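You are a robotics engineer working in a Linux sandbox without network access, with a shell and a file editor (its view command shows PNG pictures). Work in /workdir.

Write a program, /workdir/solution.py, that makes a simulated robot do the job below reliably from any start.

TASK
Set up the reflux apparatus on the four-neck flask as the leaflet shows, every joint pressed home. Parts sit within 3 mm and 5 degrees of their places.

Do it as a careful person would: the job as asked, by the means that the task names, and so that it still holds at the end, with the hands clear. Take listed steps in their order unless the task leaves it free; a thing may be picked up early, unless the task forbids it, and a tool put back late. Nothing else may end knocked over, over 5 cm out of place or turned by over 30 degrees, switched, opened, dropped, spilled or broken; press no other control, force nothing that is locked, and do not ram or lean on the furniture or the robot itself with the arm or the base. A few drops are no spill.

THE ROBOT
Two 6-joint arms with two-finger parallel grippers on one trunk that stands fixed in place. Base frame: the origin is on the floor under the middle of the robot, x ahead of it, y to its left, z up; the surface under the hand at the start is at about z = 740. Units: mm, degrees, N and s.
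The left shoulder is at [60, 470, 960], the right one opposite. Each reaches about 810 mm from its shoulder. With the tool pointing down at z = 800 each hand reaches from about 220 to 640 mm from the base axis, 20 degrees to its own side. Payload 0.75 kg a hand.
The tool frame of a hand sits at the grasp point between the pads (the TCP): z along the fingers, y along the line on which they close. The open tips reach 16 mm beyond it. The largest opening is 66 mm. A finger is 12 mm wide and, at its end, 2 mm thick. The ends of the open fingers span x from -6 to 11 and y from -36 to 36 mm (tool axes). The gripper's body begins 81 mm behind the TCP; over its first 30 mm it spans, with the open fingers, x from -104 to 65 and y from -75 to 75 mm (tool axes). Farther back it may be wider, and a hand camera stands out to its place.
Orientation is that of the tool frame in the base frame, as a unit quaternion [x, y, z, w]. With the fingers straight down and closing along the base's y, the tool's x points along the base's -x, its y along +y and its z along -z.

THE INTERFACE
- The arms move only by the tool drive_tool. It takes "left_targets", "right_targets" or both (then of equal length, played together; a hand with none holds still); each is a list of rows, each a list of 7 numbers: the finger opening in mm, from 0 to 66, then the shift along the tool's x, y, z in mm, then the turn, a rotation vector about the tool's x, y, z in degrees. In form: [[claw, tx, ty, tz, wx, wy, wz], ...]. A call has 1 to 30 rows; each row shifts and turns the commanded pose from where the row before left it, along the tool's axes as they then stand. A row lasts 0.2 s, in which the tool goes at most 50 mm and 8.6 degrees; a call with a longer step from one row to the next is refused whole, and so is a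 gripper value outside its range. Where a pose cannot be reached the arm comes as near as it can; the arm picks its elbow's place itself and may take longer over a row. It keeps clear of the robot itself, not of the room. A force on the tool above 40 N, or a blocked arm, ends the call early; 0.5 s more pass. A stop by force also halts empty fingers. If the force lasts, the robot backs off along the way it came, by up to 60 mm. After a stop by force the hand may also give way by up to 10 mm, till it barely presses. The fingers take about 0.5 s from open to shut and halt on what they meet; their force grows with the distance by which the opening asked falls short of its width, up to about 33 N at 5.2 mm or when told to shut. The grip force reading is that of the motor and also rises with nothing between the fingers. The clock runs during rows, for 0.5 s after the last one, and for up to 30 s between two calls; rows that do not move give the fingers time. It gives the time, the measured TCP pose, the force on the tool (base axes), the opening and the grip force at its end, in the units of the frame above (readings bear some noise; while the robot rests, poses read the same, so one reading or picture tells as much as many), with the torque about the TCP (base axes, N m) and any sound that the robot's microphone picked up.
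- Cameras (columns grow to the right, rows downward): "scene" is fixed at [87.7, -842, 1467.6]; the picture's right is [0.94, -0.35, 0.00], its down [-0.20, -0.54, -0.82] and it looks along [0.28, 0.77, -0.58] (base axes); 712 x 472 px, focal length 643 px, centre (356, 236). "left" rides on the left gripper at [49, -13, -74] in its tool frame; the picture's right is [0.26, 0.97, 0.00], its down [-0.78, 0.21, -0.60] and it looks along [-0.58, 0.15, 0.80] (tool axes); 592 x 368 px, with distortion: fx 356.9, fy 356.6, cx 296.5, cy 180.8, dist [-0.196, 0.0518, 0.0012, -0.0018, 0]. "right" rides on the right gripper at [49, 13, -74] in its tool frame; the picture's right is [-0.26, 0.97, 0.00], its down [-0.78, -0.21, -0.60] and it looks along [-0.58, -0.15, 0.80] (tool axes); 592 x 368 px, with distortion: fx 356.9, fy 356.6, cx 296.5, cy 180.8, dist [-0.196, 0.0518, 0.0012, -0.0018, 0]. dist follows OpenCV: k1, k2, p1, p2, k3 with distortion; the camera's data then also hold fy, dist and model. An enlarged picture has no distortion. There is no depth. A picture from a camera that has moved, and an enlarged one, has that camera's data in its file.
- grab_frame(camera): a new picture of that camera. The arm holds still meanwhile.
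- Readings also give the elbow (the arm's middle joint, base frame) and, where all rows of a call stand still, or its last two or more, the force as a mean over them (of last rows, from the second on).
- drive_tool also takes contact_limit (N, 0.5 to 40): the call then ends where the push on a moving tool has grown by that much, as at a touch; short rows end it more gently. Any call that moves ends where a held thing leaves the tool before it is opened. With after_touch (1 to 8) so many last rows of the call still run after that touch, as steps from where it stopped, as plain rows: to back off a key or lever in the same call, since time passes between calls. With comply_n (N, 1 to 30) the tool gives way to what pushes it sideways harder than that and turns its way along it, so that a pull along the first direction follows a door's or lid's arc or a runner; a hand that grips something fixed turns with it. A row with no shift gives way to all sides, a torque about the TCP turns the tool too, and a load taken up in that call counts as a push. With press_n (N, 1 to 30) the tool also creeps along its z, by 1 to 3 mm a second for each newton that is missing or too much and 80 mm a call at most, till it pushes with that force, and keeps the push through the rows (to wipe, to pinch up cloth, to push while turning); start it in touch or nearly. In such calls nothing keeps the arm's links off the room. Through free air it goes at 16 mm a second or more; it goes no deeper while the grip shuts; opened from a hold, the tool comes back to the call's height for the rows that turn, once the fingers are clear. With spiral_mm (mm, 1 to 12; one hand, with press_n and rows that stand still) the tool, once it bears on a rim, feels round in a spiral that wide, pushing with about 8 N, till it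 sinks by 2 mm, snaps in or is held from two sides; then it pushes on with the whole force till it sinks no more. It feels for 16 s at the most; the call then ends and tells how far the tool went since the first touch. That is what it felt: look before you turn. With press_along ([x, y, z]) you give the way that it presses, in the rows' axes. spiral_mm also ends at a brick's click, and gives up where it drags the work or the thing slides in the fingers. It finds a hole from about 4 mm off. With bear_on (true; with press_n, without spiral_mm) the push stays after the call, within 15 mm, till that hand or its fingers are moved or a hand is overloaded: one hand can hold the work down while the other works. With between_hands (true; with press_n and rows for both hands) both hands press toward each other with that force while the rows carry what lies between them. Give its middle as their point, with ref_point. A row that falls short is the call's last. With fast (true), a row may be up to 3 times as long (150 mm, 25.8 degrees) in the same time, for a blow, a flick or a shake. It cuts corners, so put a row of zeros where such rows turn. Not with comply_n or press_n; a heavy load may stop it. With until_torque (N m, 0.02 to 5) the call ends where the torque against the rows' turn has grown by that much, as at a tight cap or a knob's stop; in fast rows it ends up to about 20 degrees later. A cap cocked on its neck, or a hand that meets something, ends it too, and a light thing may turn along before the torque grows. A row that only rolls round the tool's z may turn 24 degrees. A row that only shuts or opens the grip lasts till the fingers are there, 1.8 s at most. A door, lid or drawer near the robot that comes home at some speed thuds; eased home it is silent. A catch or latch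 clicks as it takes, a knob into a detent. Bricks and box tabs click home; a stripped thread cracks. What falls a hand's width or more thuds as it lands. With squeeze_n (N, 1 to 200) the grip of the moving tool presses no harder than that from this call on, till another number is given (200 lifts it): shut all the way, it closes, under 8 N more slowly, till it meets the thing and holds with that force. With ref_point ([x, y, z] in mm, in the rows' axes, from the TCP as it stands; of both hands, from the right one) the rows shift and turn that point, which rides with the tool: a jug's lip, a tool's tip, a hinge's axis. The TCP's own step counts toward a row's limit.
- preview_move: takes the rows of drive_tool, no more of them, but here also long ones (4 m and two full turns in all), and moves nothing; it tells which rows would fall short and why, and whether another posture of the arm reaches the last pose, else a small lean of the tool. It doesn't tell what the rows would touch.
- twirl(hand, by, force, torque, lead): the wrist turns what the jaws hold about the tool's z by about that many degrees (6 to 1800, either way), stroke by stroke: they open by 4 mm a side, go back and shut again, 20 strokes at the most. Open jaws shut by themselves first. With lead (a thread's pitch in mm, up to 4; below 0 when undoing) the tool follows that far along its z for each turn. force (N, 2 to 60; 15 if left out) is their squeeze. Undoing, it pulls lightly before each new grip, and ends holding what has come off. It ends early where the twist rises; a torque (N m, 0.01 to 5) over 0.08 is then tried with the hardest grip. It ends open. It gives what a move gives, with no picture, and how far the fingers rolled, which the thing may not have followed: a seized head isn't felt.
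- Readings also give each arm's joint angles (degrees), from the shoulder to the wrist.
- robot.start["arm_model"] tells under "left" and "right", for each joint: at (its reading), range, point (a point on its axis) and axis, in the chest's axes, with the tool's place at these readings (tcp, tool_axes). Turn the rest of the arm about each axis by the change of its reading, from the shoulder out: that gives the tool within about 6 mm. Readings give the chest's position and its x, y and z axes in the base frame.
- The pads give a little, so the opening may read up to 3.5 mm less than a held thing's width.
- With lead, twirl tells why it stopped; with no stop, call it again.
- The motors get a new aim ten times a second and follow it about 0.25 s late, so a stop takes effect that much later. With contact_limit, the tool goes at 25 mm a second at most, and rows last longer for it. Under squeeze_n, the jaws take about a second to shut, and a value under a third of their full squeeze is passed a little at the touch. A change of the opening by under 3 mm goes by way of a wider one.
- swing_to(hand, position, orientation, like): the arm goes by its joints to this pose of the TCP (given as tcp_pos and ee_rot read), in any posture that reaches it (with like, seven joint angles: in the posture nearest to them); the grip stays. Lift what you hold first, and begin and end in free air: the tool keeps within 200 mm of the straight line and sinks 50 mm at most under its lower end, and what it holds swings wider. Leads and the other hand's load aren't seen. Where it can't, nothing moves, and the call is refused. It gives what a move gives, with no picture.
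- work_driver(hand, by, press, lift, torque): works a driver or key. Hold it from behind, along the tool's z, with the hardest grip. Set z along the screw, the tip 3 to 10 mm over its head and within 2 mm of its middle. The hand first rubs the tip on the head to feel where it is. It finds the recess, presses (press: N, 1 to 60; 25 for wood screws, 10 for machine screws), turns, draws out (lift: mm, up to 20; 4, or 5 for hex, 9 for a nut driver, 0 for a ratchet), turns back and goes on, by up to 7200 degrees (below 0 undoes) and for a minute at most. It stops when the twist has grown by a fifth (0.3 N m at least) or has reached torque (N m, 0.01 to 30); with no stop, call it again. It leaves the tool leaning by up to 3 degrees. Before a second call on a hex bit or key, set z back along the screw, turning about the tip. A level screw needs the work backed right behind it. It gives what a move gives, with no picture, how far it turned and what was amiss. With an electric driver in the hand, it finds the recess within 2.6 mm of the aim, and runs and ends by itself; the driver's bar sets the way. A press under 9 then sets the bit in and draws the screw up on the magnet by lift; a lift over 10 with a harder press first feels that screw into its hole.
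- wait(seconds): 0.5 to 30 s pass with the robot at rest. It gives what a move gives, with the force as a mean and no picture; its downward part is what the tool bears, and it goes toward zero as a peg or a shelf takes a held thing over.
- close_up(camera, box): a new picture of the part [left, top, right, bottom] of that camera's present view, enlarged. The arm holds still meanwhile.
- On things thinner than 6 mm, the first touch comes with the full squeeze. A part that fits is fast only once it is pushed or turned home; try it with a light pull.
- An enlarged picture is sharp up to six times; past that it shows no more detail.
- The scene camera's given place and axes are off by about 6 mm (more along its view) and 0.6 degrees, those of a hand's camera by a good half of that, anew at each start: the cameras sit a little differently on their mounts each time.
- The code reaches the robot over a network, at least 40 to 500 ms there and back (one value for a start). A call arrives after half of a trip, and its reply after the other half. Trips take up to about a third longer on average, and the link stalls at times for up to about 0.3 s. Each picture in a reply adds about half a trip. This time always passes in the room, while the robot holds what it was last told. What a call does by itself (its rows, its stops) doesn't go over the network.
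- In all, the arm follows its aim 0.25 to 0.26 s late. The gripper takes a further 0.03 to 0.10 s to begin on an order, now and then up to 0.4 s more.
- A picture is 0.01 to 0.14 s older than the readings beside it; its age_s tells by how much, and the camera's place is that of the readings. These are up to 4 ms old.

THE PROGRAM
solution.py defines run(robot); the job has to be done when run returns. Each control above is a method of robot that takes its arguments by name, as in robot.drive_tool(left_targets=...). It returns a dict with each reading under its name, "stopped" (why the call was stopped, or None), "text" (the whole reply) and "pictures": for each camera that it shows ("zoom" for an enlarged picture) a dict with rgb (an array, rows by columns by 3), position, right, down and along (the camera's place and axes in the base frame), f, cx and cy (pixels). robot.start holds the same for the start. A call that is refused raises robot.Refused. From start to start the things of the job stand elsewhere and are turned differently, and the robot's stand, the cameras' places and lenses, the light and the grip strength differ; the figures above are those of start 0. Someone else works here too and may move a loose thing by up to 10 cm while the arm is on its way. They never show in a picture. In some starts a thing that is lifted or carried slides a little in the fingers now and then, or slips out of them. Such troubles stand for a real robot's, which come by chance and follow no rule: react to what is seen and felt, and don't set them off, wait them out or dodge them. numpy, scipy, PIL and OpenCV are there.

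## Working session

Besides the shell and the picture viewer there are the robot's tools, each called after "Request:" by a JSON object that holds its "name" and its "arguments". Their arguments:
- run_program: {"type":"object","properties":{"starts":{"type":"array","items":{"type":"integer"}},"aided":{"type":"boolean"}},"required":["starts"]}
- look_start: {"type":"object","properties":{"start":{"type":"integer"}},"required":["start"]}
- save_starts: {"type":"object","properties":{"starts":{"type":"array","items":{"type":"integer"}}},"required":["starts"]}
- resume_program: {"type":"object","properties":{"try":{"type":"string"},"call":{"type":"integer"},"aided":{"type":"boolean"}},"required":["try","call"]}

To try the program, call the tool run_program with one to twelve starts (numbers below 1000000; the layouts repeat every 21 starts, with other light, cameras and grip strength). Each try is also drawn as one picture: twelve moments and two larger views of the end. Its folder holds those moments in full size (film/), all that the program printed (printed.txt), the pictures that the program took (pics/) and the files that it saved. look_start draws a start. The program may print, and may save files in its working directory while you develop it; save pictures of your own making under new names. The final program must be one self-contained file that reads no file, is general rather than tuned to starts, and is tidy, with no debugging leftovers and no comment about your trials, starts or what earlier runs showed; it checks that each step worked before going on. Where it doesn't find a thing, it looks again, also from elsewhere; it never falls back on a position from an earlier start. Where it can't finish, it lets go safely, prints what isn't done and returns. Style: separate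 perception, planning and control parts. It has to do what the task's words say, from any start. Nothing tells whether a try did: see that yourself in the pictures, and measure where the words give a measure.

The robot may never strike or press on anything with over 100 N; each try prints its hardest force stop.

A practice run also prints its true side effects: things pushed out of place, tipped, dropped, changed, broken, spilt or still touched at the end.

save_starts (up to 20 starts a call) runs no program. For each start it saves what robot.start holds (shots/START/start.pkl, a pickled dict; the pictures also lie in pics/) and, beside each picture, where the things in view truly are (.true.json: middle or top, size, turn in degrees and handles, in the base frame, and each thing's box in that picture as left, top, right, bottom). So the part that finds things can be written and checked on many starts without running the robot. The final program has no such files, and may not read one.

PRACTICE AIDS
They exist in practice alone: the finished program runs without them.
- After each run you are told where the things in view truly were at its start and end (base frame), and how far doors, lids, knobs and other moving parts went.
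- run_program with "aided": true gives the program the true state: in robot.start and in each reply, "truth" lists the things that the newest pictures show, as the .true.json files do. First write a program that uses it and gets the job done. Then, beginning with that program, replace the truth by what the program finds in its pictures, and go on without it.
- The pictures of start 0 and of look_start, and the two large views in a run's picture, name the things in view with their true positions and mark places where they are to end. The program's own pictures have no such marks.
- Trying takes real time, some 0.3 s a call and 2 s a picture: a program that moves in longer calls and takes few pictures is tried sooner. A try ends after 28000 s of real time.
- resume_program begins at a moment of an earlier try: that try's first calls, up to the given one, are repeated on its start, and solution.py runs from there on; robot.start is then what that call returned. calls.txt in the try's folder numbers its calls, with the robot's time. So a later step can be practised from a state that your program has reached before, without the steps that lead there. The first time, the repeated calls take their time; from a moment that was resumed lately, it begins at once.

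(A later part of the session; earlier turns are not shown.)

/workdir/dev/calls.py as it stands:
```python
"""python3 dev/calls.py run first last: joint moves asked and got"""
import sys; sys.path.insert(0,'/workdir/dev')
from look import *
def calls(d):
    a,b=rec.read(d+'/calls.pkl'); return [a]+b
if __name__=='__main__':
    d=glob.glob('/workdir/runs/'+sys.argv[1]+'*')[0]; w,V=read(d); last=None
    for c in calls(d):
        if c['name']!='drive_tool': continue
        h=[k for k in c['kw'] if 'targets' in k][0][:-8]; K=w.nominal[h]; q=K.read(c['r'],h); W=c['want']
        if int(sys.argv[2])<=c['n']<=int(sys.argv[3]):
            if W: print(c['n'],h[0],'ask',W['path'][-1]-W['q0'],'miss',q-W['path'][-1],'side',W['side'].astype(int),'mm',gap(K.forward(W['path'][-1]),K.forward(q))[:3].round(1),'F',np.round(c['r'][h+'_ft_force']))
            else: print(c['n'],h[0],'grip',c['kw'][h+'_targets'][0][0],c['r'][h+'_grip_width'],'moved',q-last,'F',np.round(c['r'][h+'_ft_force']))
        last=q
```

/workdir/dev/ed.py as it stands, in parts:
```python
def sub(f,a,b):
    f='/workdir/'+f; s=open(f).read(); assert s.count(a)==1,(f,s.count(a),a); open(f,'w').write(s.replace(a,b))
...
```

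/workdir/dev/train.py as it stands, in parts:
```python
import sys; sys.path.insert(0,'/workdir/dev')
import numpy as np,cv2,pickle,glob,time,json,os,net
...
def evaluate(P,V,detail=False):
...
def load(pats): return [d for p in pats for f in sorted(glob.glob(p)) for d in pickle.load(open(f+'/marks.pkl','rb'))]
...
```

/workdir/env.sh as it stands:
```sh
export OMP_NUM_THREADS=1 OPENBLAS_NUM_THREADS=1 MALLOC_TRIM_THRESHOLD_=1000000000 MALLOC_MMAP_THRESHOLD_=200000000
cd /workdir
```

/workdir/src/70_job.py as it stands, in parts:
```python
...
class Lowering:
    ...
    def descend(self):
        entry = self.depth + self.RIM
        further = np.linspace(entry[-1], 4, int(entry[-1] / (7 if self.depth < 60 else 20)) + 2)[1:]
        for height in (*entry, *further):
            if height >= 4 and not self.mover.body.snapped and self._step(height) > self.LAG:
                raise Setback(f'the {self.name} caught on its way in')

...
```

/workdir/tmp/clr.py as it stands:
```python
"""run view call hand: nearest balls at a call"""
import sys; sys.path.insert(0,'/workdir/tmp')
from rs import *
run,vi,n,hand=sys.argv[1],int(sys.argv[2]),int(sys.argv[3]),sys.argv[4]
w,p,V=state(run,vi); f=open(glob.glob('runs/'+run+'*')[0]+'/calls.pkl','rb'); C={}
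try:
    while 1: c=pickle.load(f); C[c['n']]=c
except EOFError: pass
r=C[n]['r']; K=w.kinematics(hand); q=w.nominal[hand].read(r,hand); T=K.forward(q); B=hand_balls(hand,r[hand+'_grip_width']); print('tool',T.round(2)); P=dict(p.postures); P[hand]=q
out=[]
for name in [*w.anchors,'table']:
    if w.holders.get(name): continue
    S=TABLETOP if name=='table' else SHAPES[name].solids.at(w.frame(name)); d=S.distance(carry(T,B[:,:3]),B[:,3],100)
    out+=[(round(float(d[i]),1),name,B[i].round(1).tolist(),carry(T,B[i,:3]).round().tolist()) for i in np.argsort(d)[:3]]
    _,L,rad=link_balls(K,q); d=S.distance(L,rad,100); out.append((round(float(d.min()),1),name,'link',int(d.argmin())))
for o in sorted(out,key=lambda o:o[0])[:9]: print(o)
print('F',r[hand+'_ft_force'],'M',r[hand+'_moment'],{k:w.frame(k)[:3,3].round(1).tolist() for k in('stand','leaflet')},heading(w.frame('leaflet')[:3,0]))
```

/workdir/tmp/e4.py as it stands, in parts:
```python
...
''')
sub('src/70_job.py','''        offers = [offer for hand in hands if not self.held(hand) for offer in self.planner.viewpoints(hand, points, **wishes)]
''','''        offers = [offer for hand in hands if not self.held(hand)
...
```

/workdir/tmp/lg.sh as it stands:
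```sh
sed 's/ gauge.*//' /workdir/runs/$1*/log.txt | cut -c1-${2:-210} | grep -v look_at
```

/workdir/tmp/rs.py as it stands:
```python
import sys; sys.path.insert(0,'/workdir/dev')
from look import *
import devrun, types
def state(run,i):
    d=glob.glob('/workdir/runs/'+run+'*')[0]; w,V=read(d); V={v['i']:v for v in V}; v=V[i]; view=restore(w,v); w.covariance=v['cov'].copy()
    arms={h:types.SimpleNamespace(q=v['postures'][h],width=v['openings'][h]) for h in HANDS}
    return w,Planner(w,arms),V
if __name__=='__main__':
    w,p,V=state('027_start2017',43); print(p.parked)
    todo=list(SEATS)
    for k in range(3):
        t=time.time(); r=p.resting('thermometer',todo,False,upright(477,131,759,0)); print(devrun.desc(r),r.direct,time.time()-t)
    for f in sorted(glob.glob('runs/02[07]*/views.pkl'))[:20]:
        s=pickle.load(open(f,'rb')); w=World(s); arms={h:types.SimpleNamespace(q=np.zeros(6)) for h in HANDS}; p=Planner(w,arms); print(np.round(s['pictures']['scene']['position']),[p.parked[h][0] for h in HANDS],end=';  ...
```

Request:
{"name": "run_program", "arguments": {"starts": [2100,2103,2105,2106,2108,2109,2111,2119,2122,2123], "aided": true}}

```text
start 2100: the program ran to its end; ended at 688 s after 345 calls; force stops 0; side effects: none; picture: runs/036_start2100/film.png
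truly, at the start (base frame, mm): red septum middle [283.0, -95.0, 761.0], turned -60.0 degrees; thermometer adapter middle [430.0, -278.0, 769.0], turned -40.0 degrees; dropping funnel middle [452.0, 132.0, 830.0], turned -7.0 degrees; bulb condenser middle [316.0, 131.0, 834.0], turned 168.0 degrees; yellow thermometer middle [359.0, 70.0, 861.0], turned -89.0 degrees; green stopper middle [324.0, -160.0, 762.0], turned -53.0 degrees; drying tube middle [501.0, -217.0, 795.0], turned -82.0 degrees; glassware holder middle [359.0, 70.0, 782.0], turned -89.0 degrees; glassware holder middle [380.0, -350.0, 759.0], turned -90.0 degrees; scrap tray middle [315.0, 295.0, 754.0], turned -90.0 degrees; clogged cartridge middle [470.0, 280.0, 770.0], turned -90.0 degrees; leaflet middle [637.0, -281.0, 873.0], turned -91.0 degrees; filter hood middle [450.0, 390.0, 784.0], turned -90.0 degrees
truly, at the end (base frame, mm): red septum middle [353.0, -150.0, 880.0], turned -42.0 degrees; thermometer adapter middle [400.0, -200.0, 887.0], turned -36.0 degrees; dropping funnel middle [397.0, -72.0, 942.0], turned -91.0 degrees; bulb condenser middle [410.0, -149.0, 961.0], turned -87.0 degrees; yellow thermometer middle [400.0, -198.0, 882.0], turned -127.0 degrees; green stopper middle [400.0, -32.0, 1019.0], turned -57.0 degrees; drying tube middle [400.0, -150.0, 1072.0], turned -64.0 degrees; filter base middle [410.0, 530.0, 817.0], turned -90.0 degrees; clamp knob middle [300.0, 430.0, 754.0], turned -90.0 degrees; filter hood middle [450.0, 390.0, 784.0], turned -90.0 degrees; pressure plate middle [300.0, 640.0, 751.0], turned -90.0 degrees; scrap tray middle [315.0, 295.0, 754.0], turned -90.0 degrees; leaflet middle [639.0, 530.0, 873.0], turned -90.0 degrees;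 clogged cartridge middle [470.0, 280.0, 770.0], turned -90.0 degrees; glassware holder middle [380.0, -350.0, 759.0], turned -90.0 degrees
The adapter is home.
The septum is home.
The condenser is home.
The funnel is home.
The drying tube is home.
The stopper is home.
The thermometer is home.
The apparatus is set up.

start 2103: the program ran to its end; ended at 643 s after 349 calls; force stops 0; side effects: none; picture: runs/036_start2103/film.png
truly, at the start (base frame, mm): red septum middle [449.0, -191.0, 761.0], turned 93.0 degrees; thermometer adapter middle [320.0, -170.0, 769.0], turned 12.0 degrees; dropping funnel middle [344.0, 193.0, 830.0], turned -90.0 degrees; bulb condenser middle [534.0, 217.0, 834.0], turned -18.0 degrees; yellow thermometer middle [516.0, 283.0, 861.0], turned -101.0 degrees; drying tube middle [421.0, -75.0, 799.0], turned 132.0 degrees; clamp knob middle [350.0, 680.0, 754.0], turned -90.0 degrees; filter base middle [460.0, 780.0, 817.0], turned -90.0 degrees; pressure plate middle [350.0, 890.0, 751.0], turned -90.0 degrees; filter hood middle [500.0, 640.0, 784.0], turned -90.0 degrees; glassware holder middle [454.0, -55.0, 759.0], turned -94.0 degrees; scrap tray middle [365.0, 545.0, 754.0], turned -90.0 degrees
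truly, at the end (base frame, mm): red septum middle [403.0, 100.0, 880.0], turned 131.0 degrees; thermometer adapter middle [450.0, 50.0, 887.0], turned -11.0 degrees; dropping funnel middle [446.0, 179.0, 942.0], turned -90.0 degrees; bulb condenser middle [460.0, 100.0, 961.0], turned -90.0 degrees; yellow thermometer middle [450.0, 52.0, 882.0], turned -35.0 degrees; green stopper middle [450.0, 218.0, 1019.0], turned 102.0 degrees; drying tube middle [450.0, 100.0, 1072.0], turned 154.0 degrees; liner lid middle [375.0, -540.0, 747.0], turned -90.0 degrees; white liner middle [465.0, -540.0, 785.0], turned -90.0 degrees; red gasket middle [350.0, -660.0, 769.0], turned -90.0 degrees; parts board middle [415.0, -660.0, 755.0], turned -90.0 degrees; reactor head middle [460.0, -660.0, 781.0], turned -90.0 degrees; clamp knob middle [350.0, 680.0, 754.0], turned -90.0 degrees; pressure plate middle [350.0, 890.0, 751.0], turned -90.0 degrees; scrap tray middle [365.0, 545.0, 754.0], turned -90.0 degrees
The adapter is home.
The septum is home.
The condenser is home.
The funnel is home.
The drying tube is home.
The stopper is home.
The thermometer is home.
The apparatus is set up.

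start 2105: the program ran to its end; ended at 706 s after 391 calls; force stops 0; side effects: none; picture: runs/036_start2105/film.png
truly, at the start (base frame, mm): red septum middle [348.0, -61.0, 761.0], turned -45.0 degrees; thermometer adapter middle [420.0, -122.0, 769.0], turned -9.0 degrees; dropping funnel middle [438.0, 102.0, 830.0], turned -26.0 degrees; bulb condenser middle [408.0, 310.0, 834.0], turned -40.0 degrees; yellow thermometer middle [482.0, 222.0, 861.0], turned -102.0 degrees; green stopper middle [423.0, -310.0, 751.0], turned -11.0 degrees; drying tube middle [351.0, -275.0, 783.0], turned -125.0 degrees; glassware holder middle [444.0, -227.0, 759.0], turned -98.0 degrees; glassware holder middle [482.0, 222.0, 782.0], turned -102.0 degrees; leaflet middle [690.0, -128.0, 873.0], turned -88.0 degrees
truly, at the end (base frame, mm): red septum middle [403.0, 0.0, 880.0], turned -127.0 degrees; thermometer adapter middle [450.0, -50.0, 887.0], turned -17.0 degrees; dropping funnel middle [447.0, 79.0, 942.0], turned -92.0 degrees; bulb condenser middle [460.0, 0.0, 961.0], turned -90.0 degrees; yellow thermometer middle [450.0, -48.0, 882.0], turned -150.0 degrees; green stopper middle [450.0, 118.0, 1019.0], turned 101.0 degrees; drying tube middle [450.0, 0.0, 1072.0], turned -143.0 degrees; clamp knob middle [350.0, 580.0, 754.0], turned -90.0 degrees; scrap tray middle [365.0, 445.0, 754.0], turned -90.0 degrees; filter hood middle [500.0, 540.0, 784.0], turned -90.0 degrees; liner lid middle [375.0, -640.0, 747.0], turned -90.0 degrees; white liner middle [465.0, -640.0, 785.0], turned -90.0 degrees; clogged cartridge middle [520.0, 430.0, 770.0], turned -90.0 degrees; filter base middle [460.0, 680.0, 817.0], turned -90.0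 degrees; red gasket middle [350.0, -760.0, 769.0], turned -90.0 degrees; parts board middle [415.0, -760.0, 755.0], turned -90.0 degrees
The adapter is home.
Going over it again: the septum was not where it had been.
The septum is home.
The condenser is home.
The funnel is home.
The drying tube is home.
The stopper is home.
The thermometer is home.
The apparatus is set up.

start 2106: the program ran to its end; ended at 702 s after 349 calls; force stops 0; side effects: none; picture: runs/036_start2106/film.png
truly, at the start (base frame, mm): red septum middle [497.0, -33.0, 761.0], turned -34.0 degrees; thermometer adapter middle [480.0, -116.0, 785.0], turned -21.0 degrees; dropping funnel middle [442.0, 227.0, 830.0], turned 76.0 degrees; bulb condenser middle [423.0, 8.0, 834.0], turned -18.0 degrees; yellow thermometer middle [427.0, 313.0, 861.0], turned -96.0 degrees; green stopper middle [536.0, 199.0, 762.0], turned -173.0 degrees; drying tube middle [449.0, -180.0, 783.0], turned 45.0 degrees; glassware holder middle [396.0, -89.0, 759.0], turned -93.0 degrees; glassware holder middle [427.0, 313.0, 782.0], turned -96.0 degrees
truly, at the end (base frame, mm): red septum middle [403.0, 100.0, 880.0], turned -70.0 degrees; thermometer adapter middle [450.0, 50.0, 887.0], turned -14.0 degrees; dropping funnel middle [447.0, 178.0, 942.0], turned -91.0 degrees; bulb condenser middle [460.0, 100.0, 961.0], turned -90.0 degrees; yellow thermometer middle [450.0, 52.0, 882.0], turned -32.0 degrees; green stopper middle [450.0, 218.0, 1019.0], turned -179.0 degrees; drying tube middle [450.0, 100.0, 1072.0], turned 96.0 degrees; scrap tray middle [365.0, 545.0, 754.0], turned -90.0 degrees; clamp knob middle [350.0, 680.0, 754.0], turned -90.0 degrees; filter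 hood middle [500.0, 640.0, 784.0], turned -90.0 degrees; clogged cartridge middle [520.0, 530.0, 770.0], turned -90.0 degrees; glassware holder middle [427.0, 313.0, 782.0], turned -96.0 degrees; filter base middle [460.0, 780.0, 817.0], turned -90.0 degrees
The adapter is home.
The septum is home.
The condenser is home.
The funnel is home.
The drying tube is home.
The stopper is home.
The thermometer is home.
The apparatus is set up.

start 2108: the program ran to its end; ended at 637 s after 339 calls; force stops 0; side effects: none; picture: runs/036_start2108/film.png
truly, at the start (base frame, mm): red septum middle [313.0, -222.0, 761.0], turned 22.0 degrees; thermometer adapter middle [483.0, -264.0, 769.0], turned 41.0 degrees; dropping funnel middle [372.0, 120.0, 830.0], turned -140.0 degrees; bulb condenser middle [311.0, 69.0, 850.0], turned 96.0 degrees; yellow thermometer middle [434.0, 63.0, 861.0], turned -77.0 degrees; drying tube middle [459.0, -68.0, 783.0], turned -23.0 degrees; filter base middle [410.0, 530.0, 817.0], turned -90.0 degrees; glassware holder middle [380.0, -350.0, 759.0], turned -90.0 degrees; leaflet middle [639.0, 530.0, 873.0], turned -90.0 degrees; clamp knob middle [300.0, 430.0, 754.0], turned -90.0 degrees; glassware holder middle [434.0, 63.0, 782.0], turned -77.0 degrees; filter hood middle [450.0, 390.0, 784.0], turned -90.0 degrees; leaflet middle [642.0, -245.0, 873.0], turned -88.0 degrees
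truly, at the end (base frame, mm): red septum middle [353.0, -150.0, 880.0], turned 53.0 degrees; thermometer adapter middle [400.0, -200.0, 887.0], turned 20.0 degrees; dropping funnel middle [397.0, -72.0, 942.0], turned -89.0 degrees; bulb condenser middle [410.0, -150.0, 961.0], turned -90.0 degrees; yellow thermometer middle [400.0, -198.0, 882.0], turned -95.0 degrees; green stopper middle [400.0, -32.0, 1019.0], turned 138.0 degrees; drying tube middle [400.0, -150.0, 1072.0], turned -36.0 degrees; filter base middle [410.0, 530.0, 817.0], turned -90.0 degrees; clamp knob middle [300.0, 430.0, 754.0], turned -90.0 degrees; filter hood middle [450.0, 390.0, 784.0], turned -90.0 degrees; glassware holder middle [380.0, -350.0, 759.0], turned -90.0 degrees; scrap tray middle [315.0, 295.0, 754.0], turned -90.0 degrees; leaflet middle [639.0, 530.0, 873.0], turned -90.0 degrees; white liner middle [415.0, -790.0, 785.0], turned -90.0 degrees; liner lid middle [325.0, -790.0, 747.0], turned -90.0 degrees
The adapter is home.
The septum is home.
The condenser is home.
The funnel is home.
The drying tube is home.
The stopper is home.
The thermometer is home.
The apparatus is set up.

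start 2109: the program ran to its end; ended at 640 s after 354 calls; force stops 0; side effects: none; picture: runs/036_start2109/film.png
truly, at the start (base frame, mm): red septum middle [352.0, 18.0, 761.0], turned 93.0 degrees; thermometer adapter middle [398.0, -134.0, 785.0], turned -31.0 degrees; dropping funnel middle [585.0, 300.0, 830.0], turned -76.0 degrees; bulb condenser middle [332.0, -62.0, 834.0], turned 137.0 degrees; yellow thermometer middle [528.0, 244.0, 861.0], turned -95.0 degrees; green stopper middle [445.0, 88.0, 762.0], turned 79.0 degrees; drying tube middle [419.0, -276.0, 783.0], turned 129.0 degrees; glassware holder middle [438.0, -164.0, 759.0], turned -92.0 degrees; clamp knob middle [350.0, 580.0, 754.0], turned -90.0 degrees; pressure plate middle [350.0, 790.0, 751.0], turned -90.0 degrees; filter base middle [460.0, 680.0, 817.0], turned -90.0 degrees; filter hood middle [500.0, 540.0, 784.0], turned -90.0 degrees
truly, at the end (base frame, mm): red septum middle [403.0, 0.0, 880.0], turned 75.0 degrees; thermometer adapter middle [450.0, -50.0, 887.0], turned -42.0 degrees; dropping funnel middle [446.0, 79.0, 942.0], turned -89.0 degrees; bulb condenser middle [460.0, 0.0, 961.0], turned -90.0 degrees; yellow thermometer middle [450.0, -48.0, 882.0], turned -149.0 degrees; green stopper middle [450.0, 118.0, 1019.0], turned 108.0 degrees; drying tube middle [450.0, 0.0, 1072.0], turned 135.0 degrees; liner lid middle [375.0, -640.0, 747.0], turned -90.0 degrees; white liner middle [465.0, -640.0, 785.0], turned -90.0 degrees; red gasket middle [350.0, -760.0, 769.0], turned -90.0 degrees; parts board middle [415.0, -760.0, 755.0], turned -90.0 degrees; reactor head middle [460.0, -760.0, 781.0], turned -90.0 degrees
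The adapter is home.
The septum is home.
The condenser is home.
The funnel is home.
The drying tube is home.
The stopper is home.
The thermometer is home.
The apparatus is set up.

start 2111: the program ran to its end; ended at 771 s after 372 calls; force stops 0; side effects: none; picture: runs/036_start2111/film.png
truly, at the start (base frame, mm): red septum middle [319.0, -197.0, 761.0], turned -96.0 degrees; thermometer adapter middle [296.0, -390.0, 751.0], turned -2.0 degrees; dropping funnel middle [317.0, -10.0, 830.0], turned 106.0 degrees; bulb condenser middle [591.0, 161.0, 834.0], turned -108.0 degrees; yellow thermometer middle [394.0, 126.0, 861.0], turned -106.0 degrees; green stopper middle [476.0, -14.0, 762.0], turned 151.0 degrees; drying tube middle [360.0, -124.0, 783.0], turned -145.0 degrees; glassware holder middle [388.0, -314.0, 759.0], turned -92.0 degrees; glassware holder middle [394.0, 126.0, 782.0], turned -106.0 degrees; leaflet middle [674.0, -158.0, 873.0], turned -91.0 degrees; scrap tray middle [365.0, 345.0, 754.0], turned -90.0 degrees; clogged cartridge middle [520.0, 330.0, 770.0], turned -90.0 degrees
truly, at the end (base frame, mm): red septum middle [403.0, -100.0, 880.0], turned -70.0 degrees; thermometer adapter middle [450.0, -150.0, 887.0], turned 141.0 degrees; dropping funnel middle [447.0, -22.0, 942.0], turned -89.0 degrees; bulb condenser middle [460.0, -100.0, 961.0], turned -90.0 degrees; yellow thermometer middle [450.0, -148.0, 882.0], turned -157.0 degrees; green stopper middle [450.0, 18.0, 1019.0], turned 167.0 degrees; drying tube middle [450.0, -100.0, 1072.0], turned -109.0 degrees; clamp knob middle [350.0, 480.0, 754.0], turned -90.0 degrees; filter base middle [460.0, 580.0, 817.0], turned -90.0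 degrees; filter hood middle [500.0, 440.0, 784.0], turned -90.0 degrees; scrap tray middle [365.0, 345.0, 754.0], turned -90.0 degrees; pressure plate middle [350.0, 690.0, 751.0], turned -90.0 degrees; glassware holder middle [388.0, -314.0, 759.0], turned -92.0 degrees; liner lid middle [375.0, -740.0, 747.0], turned -90.0 degrees; white liner middle [465.0, -740.0, 785.0], turned -90.0 degrees; clogged cartridge middle [520.0, 330.0, 770.0], turned -90.0 degrees
The adapter is home.
The septum is home.
The condenser is home.
The funnel is home.
The drying tube is home.
The stopper is home.
The thermometer is home.
The apparatus is set up.

start 2119: the program ran to its end; ended at 774 s after 452 calls; force stops 0; side effects: none; picture: runs/036_start2119/film.png
truly, at the start (base frame, mm): red septum middle [302.0, 41.0, 761.0], turned 87.0 degrees; thermometer adapter middle [298.0, -132.0, 785.0], turned -48.0 degrees; dropping funnel middle [581.0, 263.0, 830.0], turned 46.0 degrees; bulb condenser middle [361.0, -7.0, 846.0], turned -113.0 degrees; yellow thermometer middle [446.0, 249.0, 861.0], turned -104.0 degrees; green stopper middle [380.0, -239.0, 778.0], turned -48.0 degrees; drying tube middle [400.0, -108.0, 753.0], turned -25.0 degrees; glassware holder middle [362.0, -193.0, 759.0], turned -118.0 degrees; glassware holder middle [446.0, 249.0, 782.0], turned -104.0 degrees; leaflet middle [622.0, -57.0, 873.0], turned -90.0 degrees; clogged cartridge middle [470.0, 480.0, 770.0], turned -90.0 degrees; scrap tray middle [315.0, 495.0, 754.0], turned -90.0 degrees
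truly, at the end (base frame, mm): red septum middle [353.0, 50.0, 880.0], turned 60.0 degrees; thermometer adapter middle [400.0, 0.0, 887.0], turned -64.0 degrees; dropping funnel middle [396.0, 128.0, 942.0], turned -90.0 degrees; bulb condenser middle [410.0, 50.0, 961.0], turned -88.0 degrees; yellow thermometer middle [400.0, 2.0, 882.0], turned -85.0 degrees; green stopper middle [400.0, 168.0, 1019.0], turned 26.0 degrees; drying tube middle [400.0, 50.0, 1072.0], turned 87.0 degrees; scrap tray middle [315.0, 495.0, 754.0], turned -90.0 degrees; filter hood middle [450.0, 590.0, 784.0], turned -90.0 degrees; clamp knob middle [300.0, 630.0, 754.0], turned -90.0 degrees; clogged cartridge middle [470.0, 480.0, 770.0], turned -90.0 degrees; filter base middle [410.0, 730.0, 817.0], turned -90.0 degrees; glassware holder middle [361.0, -192.0, 759.0], turned -118.0 degrees; glassware holder middle [446.0, 249.0, 782.0], turned -104.0 degrees
The adapter is home.
The septum is home.
The condenser is home.
The funnel is home.
Going over it again: the drying tube was not where it had been.
The drying tube is home.
The stopper is home.
Going over it again: the thermometer caught on its way in.
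The thermometer is home.
The apparatus is set up.

start 2122: the program ran to its end; ended at 880 s after 482 calls; force stops 0; side effects: none; picture: runs/036_start2122/film.png
truly, at the start (base frame, mm): red septum middle [292.0, -115.0, 761.0], turned 5.0 degrees; thermometer adapter middle [272.0, -14.0, 769.0], turned -37.0 degrees; dropping funnel middle [440.0, 72.0, 830.0], turned -136.0 degrees; bulb condenser middle [394.0, 177.0, 834.0], turned 174.0 degrees; yellow thermometer middle [477.0, 128.0, 861.0], turned -82.0 degrees; green stopper middle [489.0, -15.0, 774.0], turned 7.0 degrees; drying tube middle [433.0, -296.0, 783.0], turned 10.0 degrees; glassware holder middle [377.0, -237.0, 759.0], turned -94.0 degrees; leaflet middle [626.0, -170.0, 873.0], turned -91.0 degrees; glassware holder middle [477.0, 128.0, 782.0], turned -82.0 degrees
truly, at the end (base frame, mm): red septum middle [353.0, -50.0, 880.0], turned 29.0 degrees; thermometer adapter middle [400.0, -100.0, 887.0], turned -91.0 degrees; dropping funnel middle [397.0, 28.0, 942.0], turned -91.0 degrees; bulb condenser middle [410.0, -50.0, 961.0], turned -88.0 degrees; yellow thermometer middle [400.0, -98.0, 882.0], turned 19.0 degrees; green stopper middle [400.0, 68.0, 1019.0], turned -26.0 degrees; drying tube middle [400.0, -50.0, 1072.0], turned -8.0 degrees; clamp knob middle [300.0, 530.0, 754.0], turned -90.0 degrees; filter hood middle [450.0, 490.0, 784.0], turned -90.0 degrees; filter base middle [410.0, 630.0, 817.0], turned -90.0 degrees; scrap tray middle [315.0, 395.0, 754.0], turned -90.0 degrees; white liner middle [415.0, -690.0, 785.0], turned -90.0 degrees; liner lid middle [325.0, -690.0, 747.0], turned -90.0 degrees; clogged cartridge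 middle [470.0, 380.0, 770.0], turned -90.0 degrees; pressure plate middle [300.0, 740.0, 751.0], turned -90.0 degrees; red gasket middle [300.0, -810.0, 769.0], turned -90.0 degrees
Going over it again: things near the adapter may have moved.
The adapter is home.
The septum is home.
The condenser is home.
The funnel is home.
The drying tube is home.
The stopper is home.
The thermometer is home.
The apparatus is set up.

start 2123: the program ran to its end; ended at 907 s after 421 calls; force stops 0; side effects: none; picture: runs/036_start2123/film.png
truly, at the start (base frame, mm): red septum middle [370.0, -130.0, 761.0], turned 121.0 degrees; thermometer adapter middle [563.0, -371.0, 751.0], turned -168.0 degrees; dropping funnel middle [431.0, -189.0, 830.0], turned -78.0 degrees; bulb condenser middle [616.0, 137.0, 834.0], turned 127.0 degrees; yellow thermometer middle [476.0, 132.0, 861.0], turned -65.0 degrees; green stopper middle [504.0, -181.0, 762.0], turned 63.0 degrees; drying tube middle [294.0, -335.0, 783.0], turned -18.0 degrees; filter base middle [460.0, 580.0, 817.0], turned -90.0 degrees; pressure plate middle [350.0, 690.0, 751.0], turned -90.0 degrees; clamp knob middle [350.0, 480.0, 754.0], turned -90.0 degrees; filter hood middle [500.0, 440.0, 784.0], turned -90.0 degrees; glassware holder middle [440.0, -312.0, 759.0], turned -77.0 degrees; leaflet middle [689.0, 580.0, 873.0], turned -90.0 degrees; scrap tray middle [365.0, 345.0, 754.0], turned -90.0 degrees; clogged cartridge middle [520.0, 330.0, 770.0], turned -90.0 degrees; leaflet middle [685.0, -189.0, 873.0], turned -91.0 degrees
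truly, at the end (base frame, mm): red septum middle [403.0, -100.0, 880.0], turned 156.0 degrees; thermometer adapter middle [450.0, -150.0, 887.0], turned 146.0 degrees; dropping funnel middle [447.0, -21.0, 942.0], turned -92.0 degrees; bulb condenser middle [460.0, -100.0, 961.0], turned -92.0 degrees; yellow thermometer middle [450.0, -148.0, 882.0], turned -104.0 degrees; green stopper middle [450.0, 18.0, 1019.0], turned 69.0 degrees; drying tube middle [450.0, -100.0, 1072.0], turned -70.0 degrees; clamp knob middle [350.0, 480.0, 754.0], turned -90.0 degrees; filter base middle [460.0, 580.0, 817.0], turned -90.0 degrees; filter hood middle [500.0, 440.0, 784.0], turned -90.0 degrees; pressure plate middle [350.0, 690.0, 751.0], turned -90.0 degrees; scrap tray middle [365.0, 345.0, 754.0], turned -90.0 degrees; glassware holder middle [440.0, -312.0, 759.0], turned -77.0 degrees; liner lid middle [375.0, -740.0, 747.0], turned -90.0 degrees; white liner middle [465.0, -740.0, 785.0], turned -90.0 degrees; clogged cartridge middle [520.0, 330.0, 770.0], turned -90.0 degrees
Going over it again: the adapter slipped from the fingers.
Going over it again: the views of the adapter do not agree.
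The adapter is home.
The septum is home.
The condenser is home.
The funnel is home.
The drying tube is home.
The stopper is home.
The thermometer is home.
The apparatus is set up.
```

```bash
. /workdir/env.sh; cd /workdir; tail -1 tmp/d.log; tail -1 tmp/lab.log; tmp/lg.sh 036_start2123 200 | grep -B6 -A5 '!!' | head -34; for r in 036_start2119 035_start2102; do tmp/lg.sh $r 330 | grep -B7 -A9 '!! the thermometer caught' | grep -v track; done
```

```text
30000 15190 0.389 held 0.92 seated 0.92 inverted 0.84 recall 0.912 median 1.32 p90 3.34 false/pic 3.33
runs/035_start2118 112 115 held ok/bad, other ok/bad [ 39   2 462  23]
  37   95  30   in_the_way None
  37   95  36  pick adapter <r h52 a-40 o37 m14.3 stan [554, -341, 749] q[-6, 60, 61, 41, 81, -117]>
  40  118  36     track adapter True v22 3/3/0 106:0.87; adap[-1, 0, -1]
  42  122  37     track adapter True v23 3/3/0 88:0.87; adap[-1, 0, -1]
  47  130  37    close [-9.   3.7 57.4] [-9.5  4.3 58.2] [-8.6  4.4 54.4]
  47  130  37    width 22.0 of 24.0
  48  132  37   !! the adapter slipped from the fingers
  52  134  38  find adapter v24,25,26
  58  147  41   adap[0, -1, 0]
  62  153  42   over v30,31,32
  62  153  46  pick adapter <r h56 a50 o37 m10.1 stan [556, -336, 750] q[-5, 53, 73, 40, 66, 52]>
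  65  165  46     track adapter True v33 2/1/0 78:0.88; adap[0, -1, 0]
--
  74  179  46    close [-6.8  0.9 60.2] [-9.   2.8 63.1] [-8.5  3.3 63.7]
  74  179  46    width 23.2 of 24.0
  77  182  47    track adapter True v35,36 2/1/0 77:0.83; 3/0/0 93:0.80; adap[0, 0, -1]
  77  182  47  put adapter <r h59 a50 o50 m7.5 stan [448, -136, 861] q[46, 42, 55, -19, 96, 142]>
  80  189  48     track adapter True v37,38 2/1/0 79:0.90; 0/0/0 10:0.56; adap[-1, 0, 0]
  82  196  50     track adapter False v37,38,39 2/1/0 77:0.61; 0/0/0 10:0.37; 2/0/0 98:0.21; adap[0, 0, 0]
  82  196  50    !! the views of the adapter do not agree
  82  196  50  put adapter <r h59 a50 o50 m4.8 stan [448, -136, 861] q[46, 42, 55, -19, 96, 142]>
  86  205  50     track adapter True v40,41 2/1/0 79:0.88; 1/1/0 10:0.54; adap[0, 0, -1]
  88  212  52     track adapter True v40,41,42 2/1/0 79:0.91; 1/1/0 10:0.70; 3/0/0 95:0.41; adap[1, 0, 0]
  90  219  53     track adapter True v40,41,42,43 2/1/0 79:0.91; 1/1/0 10:0.75; 3/0/0 93:0.62; 3/0/0 95:0.56; adap[0, 0, 0]
  90  219  53    aim sd 0.57 change [-0.3  0.6 -0.2  0.   0.6  0.3]
 388  652 131    close [ -7.   0. 167.] [ -6.5   0.5 166.6] [ -6.5   0.5 166.7]
 388  652 131    width 5.5 of 7.0
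 391  656 132  put thermometer <l h164 a89 o32 m8.3 adap [402, 51, 790] q[-71, 37, 93, -72, -54, 72]>
 399  681 135    aim sd 0.55 change [-0.2  0.3 -0.4 -0.  -0.  -0. ]
 414  704 135   !! the thermometer caught on its way in
 414  704 135  descend 150:-3.3/2.0 145:-1.4/0.3 142:-0.4/0.4 140:-0.2/1.8 137:-1.2/0.9 135:1.5/0.6 132:-0.9/0.7 130:-1.3/0.5 112:0.4/1.2 94:0.1/0.4 76:0.8/1.2 58:1.5/0.9 40:5.4/0.7 22:21.0/4.7 F [-2.  8. -1.] [-2.  0.  2.]
 414  704 135  put thermometer <l h164 a89 o32 m5.5 adap [402, 51, 790] q[-73, 43, 85, -78, -65, 76]>
 422  726 138    aim sd 0.48 change [-0.2  0.  -0.  -0.  -0.3 -0.2]
 441  749 138    # drive_tool None ['heard: snap']
 441  749 138   descend 150:-3.0/1.7 145:2.0/1.7 142:-1.6/2.5 140:0.8/1.6 137:-1.3/0.6 135:0.3/0.5 132:-1.3/0.8 130:0.1/0.3 112:-1.2/0.7 94:-2.1/0.5 76:-1.1/0.5 58:1.5/0.8 40:1.2/1.1 22:0.8/1.2 4:1.3/1.5 2:1.1/1.0 0:1.2/0.3 -2:2.7/1.3 -3:3.2/1.4 F [ 2. -6. -1.] [-3. -0.  1.]
 452  773 140   over v118,119,120 adap 0.2/0.2 sept 0.1/0.0 cond 0.2/0.1 funn 0.2/0.1 dryi 0.3/0.1 stop 0.2/0.1 ther 0.0/0.0
 452  773 140 end pics 121
 348  651 133    width 5.3 of 7.0
 351  655 134  put thermometer <r h187 a-79 o32 m8.4 adap [453, -101, 790] q[60, 21, 109, -84, 65, -21]>
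 360  682 141    aim sd 1.98 change [ 2.3 -0.6 -0.4 -0.1 -0.7 -0.4]
 369  694 141   !! the thermometer caught on its way in
 369  694 141  descend 150:0.2/3.0 145:0.1/1.0 142:-0.1/1.4 139:0.4/0.4 137:1.0/2.1 135:3.0/2.6 132:5.5/4.7 130:7.9/5.5 F [ 4. -4.  0.] [-1.  1. -3.]
 369  694 141  put thermometer <r h187 a-80 o32 m8.5 adap [453, -101, 790] q[53, 17, 129, -132, 60, 9]>
 376  711 144     # drive_tool None ["left hand out of reach, approached as far as the arm can: row 12 (row 12: the arm can't take that pose from this posture; short by 7.0 mm and 3.0 degrees)"]
 378  714 145    aim sd 0.74 change [-0.1  0.5 -0.6  1.3  0.2  0.1]
 397  738 145    # drive_tool None ['heard: snap']
 397  738 145   descend 150:-1.1/2.5 145:-0.0/0.6 142:-0.8/0.9 140:1.4/1.8 137:-0.2/0.6 135:-0.8/0.5 132:-0.5/0.1 130:-0.4/0.1 112:0.2/0.6 94:0.8/0.3 76:0.1/0.7 58:-0.5/1.2 40:0.9/1.5 22:0.1/1.3 4:0.2/0.9 2:-0.3/0.9 0:0.7/0.6 -2:1.0/1.4 -3:2.1/2.5 F [-1.  0.  1.] [-5. -6.  2.]
```

```bash
. /workdir/env.sh; cd /workdir; tmp/lg.sh 036_start2119 200 | grep -B3 -A1 ' 399  681.*aim'; python3 dev/calls.py 036_start2119 409 414 | cut -c1-220; for n in 412 413; do python3 tmp/clr.py 036_start2119 113 $n left; done
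```

```text
 391  656 132  put thermometer <l h164 a89 o32 m8.3 adap [402, 51, 790] q[-71, 37, 93, -72, -54, 72]>
 396  671 134     track thermometer True v112,113 1/1/0 35:0.79; 3/1/0 117:0.91; ther[0, -1, 2]
 399  681 135     track thermometer True v112,113,114 1/1/0 35:0.79; 3/1/0 117:0.92; 2/0/0 52:0.89; ther[0, -2, 2]
 399  681 135    aim sd 0.55 change [-0.2  0.3 -0.4 -0.  -0.  -0. ]
 414  704 135   !! the thermometer caught on its way in
409 l ask [ 0.39 -0.16  3.64  2.63  0.12 -4.47] miss [ 0.01 -0.26  0.5   0.48  0.17 -0.45] side [ 1 -1  1  1  0 -1] mm [-0.6  0.5  0.3] F [ 2. -8. -2.]
410 l ask [ 0.27  0.17  3.02  2.18 -0.28 -3.83] miss [-0.06 -0.24  0.32  0.27  0.11  0.11] side [ 1 -1  1  1  1 -1] mm [-1.   0.1  0.9] F [ 1. -1.  2.]
411 l ask [ 0.34  0.37  2.92  2.32 -0.36 -4.28] miss [-0.08 -0.15 -0.1  -0.26  0.03  0.42] side [ 1  1  1  1 -1 -1] mm [-0.7 -0.4  1.5] F [ 0. -2.  2.]
412 l ask [ 0.37  0.48  3.07  2.79 -0.42 -4.48] miss [-0.19 -0.54  0.17  0.44  0.07  0.03] side [ 1  1  1  1 -1 -1] mm [-2.1 -1.3  5.3] F [ 0. -3.  3.]
413 l ask [ 0.49  1.06  2.55  2.02 -0.6  -3.97] miss [-0.3  -1.04 -0.63  2.03  0.1  -0.34] side [ 1  1  1  1 -1 -1] mm [-2.6 -7.5 19.1] F [ 5. -9.  8.]
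414 l ask [ -1.74   2.39 -26.85 -21.87   0.29  32.62] miss [-0.17 -0.61  0.72  0.36  0.32 -0.54] side [ 1  1  1  1 -1 -1] mm [-2.7  0.   2.6] F [-2.  8. -1.]
tool [[ -0.     0.35   0.94 393.84]
 [  0.45   0.84  -0.31 -40.08]
 [ -0.89   0.42  -0.16 978.22]
 [  0.     0.     0.     1.  ]]
(29.6, 'condenser', [7.0, 62.0, -83.0, 18.0, 6.0], [338.0, 41.0, 1011.0])
(32.7, 'condenser', [-7.0, 62.0, -83.0, 18.0, 6.0], [338.0, 35.0, 1024.0])
(41.9, 'condenser', [7.0, 37.2, -83.0, 18.0, 6.0], [329.0, 20.0, 1001.0])
(42.2, 'drying tube', [-7.0, 62.0, -83.0, 18.0, 6.0], [338.0, 35.0, 1024.0])
(44.0, 'drying tube', [7.0, 62.0, -83.0, 18.0, 6.0], [338.0, 41.0, 1011.0])
(50.6, 'septum', [52.0, -13.0, -82.0, 17.0, 5.0], [312.0, -2.0, 939.0])
(58.0, 'adapter', [8.0, -9.8, -16.0, 7.0, 1.1], [375.0, -40.0, 969.0])
(58.0, 'adapter', [8.0, 9.8, -16.0, 7.0, 1.1], [382.0, -23.0, 978.0])
(58.3, 'adapter', [8.0, 7.2, -5.0, 5.0, 0.3], [392.0, -29.0, 975.0])
F [0.3, -3.3, 3.2] M [0.04, 0.18, 0.02] {'stand': [402.2, 52.0, 739.4], 'leaflet': [626.7, -56.0, 741.7]} -0.6527782261310873
tool [[  0.03   0.35   0.93 393.26]
 [  0.43   0.84  -0.33 -38.2 ]
 [ -0.9    0.41  -0.13 975.91]
 [  0.     0.     0.     1.  ]]
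(28.1, 'condenser', [7.0, 62.0, -83.0, 18.0, 6.0], [338.0, 44.0, 1006.0])
(31.9, 'condenser', [-7.0, 62.0, -83.0, 18.0, 6.0], [337.0, 38.0, 1018.0])
(40.5, 'condenser', [7.0, 37.2, -83.0, 18.0, 6.0], [329.0, 24.0, 996.0])
(42.7, 'drying tube', [-7.0, 62.0, -83.0, 18.0, 6.0], [337.0, 38.0, 1018.0])
(45.3, 'septum', [52.0, -13.0, -82.0, 17.0, 5.0], [314.0, 1.0, 934.0])
(45.6, 'drying tube', [7.0, 62.0, -83.0, 18.0, 6.0], [338.0, 44.0, 1006.0])
(54.7, 'adapter', [8.0, 9.8, -16.0, 7.0, 1.1], [382.0, -21.0, 975.0])
(54.7, 'adapter', [8.0, -9.8, -16.0, 7.0, 1.1], [375.0, -38.0, 967.0])
(55.2, 'adapter', [8.0, 7.2, -5.0, 5.0, 0.3], [391.0, -27.0, 972.0])
F [5.2, -9.0, 8.1] M [0.07, 0.05, -0.08] {'stand': [402.2, 52.0, 739.4], 'leaflet': [626.7, -56.0, 741.7]} -0.6527782261310873
```

```bash
. /workdir/env.sh; cd /workdir; python3 - <<'EOF'
import sys; sys.path.insert(0,'/workdir/dev')
from ed import *
sub('src/70_job.py','int(entry[-1] / (7 if self.depth < 60 else 20)) + 2)[1:]','int(entry[-1] / (7 if self.depth < 60 else 11)) + 2)[1:]')
EOF
python3 dev/tasklabels.py runs/036_* > tmp/lab2.log 2>&1; cat > tmp/ev.py <<'EOF'
import sys; sys.path.insert(0,'/workdir/dev')
from train import *
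V=load(['runs/036_start210[035]','runs/036_start2123','runs/035_start2115'])[::2]
for n in sys.argv[1:]: print(n,len(V),evaluate(pickle.load(open(n,'rb')),V),flush=True)
EOF
python3 tmp/ev.py nets/c.pkl nets/d.pkl; du -ch runs/0[123]*/marks.pkl | tail -1; du -ch runs/029*/marks.pkl runs/03*/marks.pkl | tail -1; tail -1 tmp/d.log
```

```text
nets/c.pkl 261 held 0.46 seated 0.82 inverted 0.56 recall 0.839 median 1.37 p90 3.57 false/pic 4.54
nets/d.pkl 261 held 0.82 seated 0.89 inverted 0.81 recall 0.906 median 1.20 p90 3.23 false/pic 3.41
861M	total
486M	total
30000 15190 0.389 held 0.92 seated 0.92 inverted 0.84 recall 0.912 median 1.32 p90 3.34 false/pic 3.33
```

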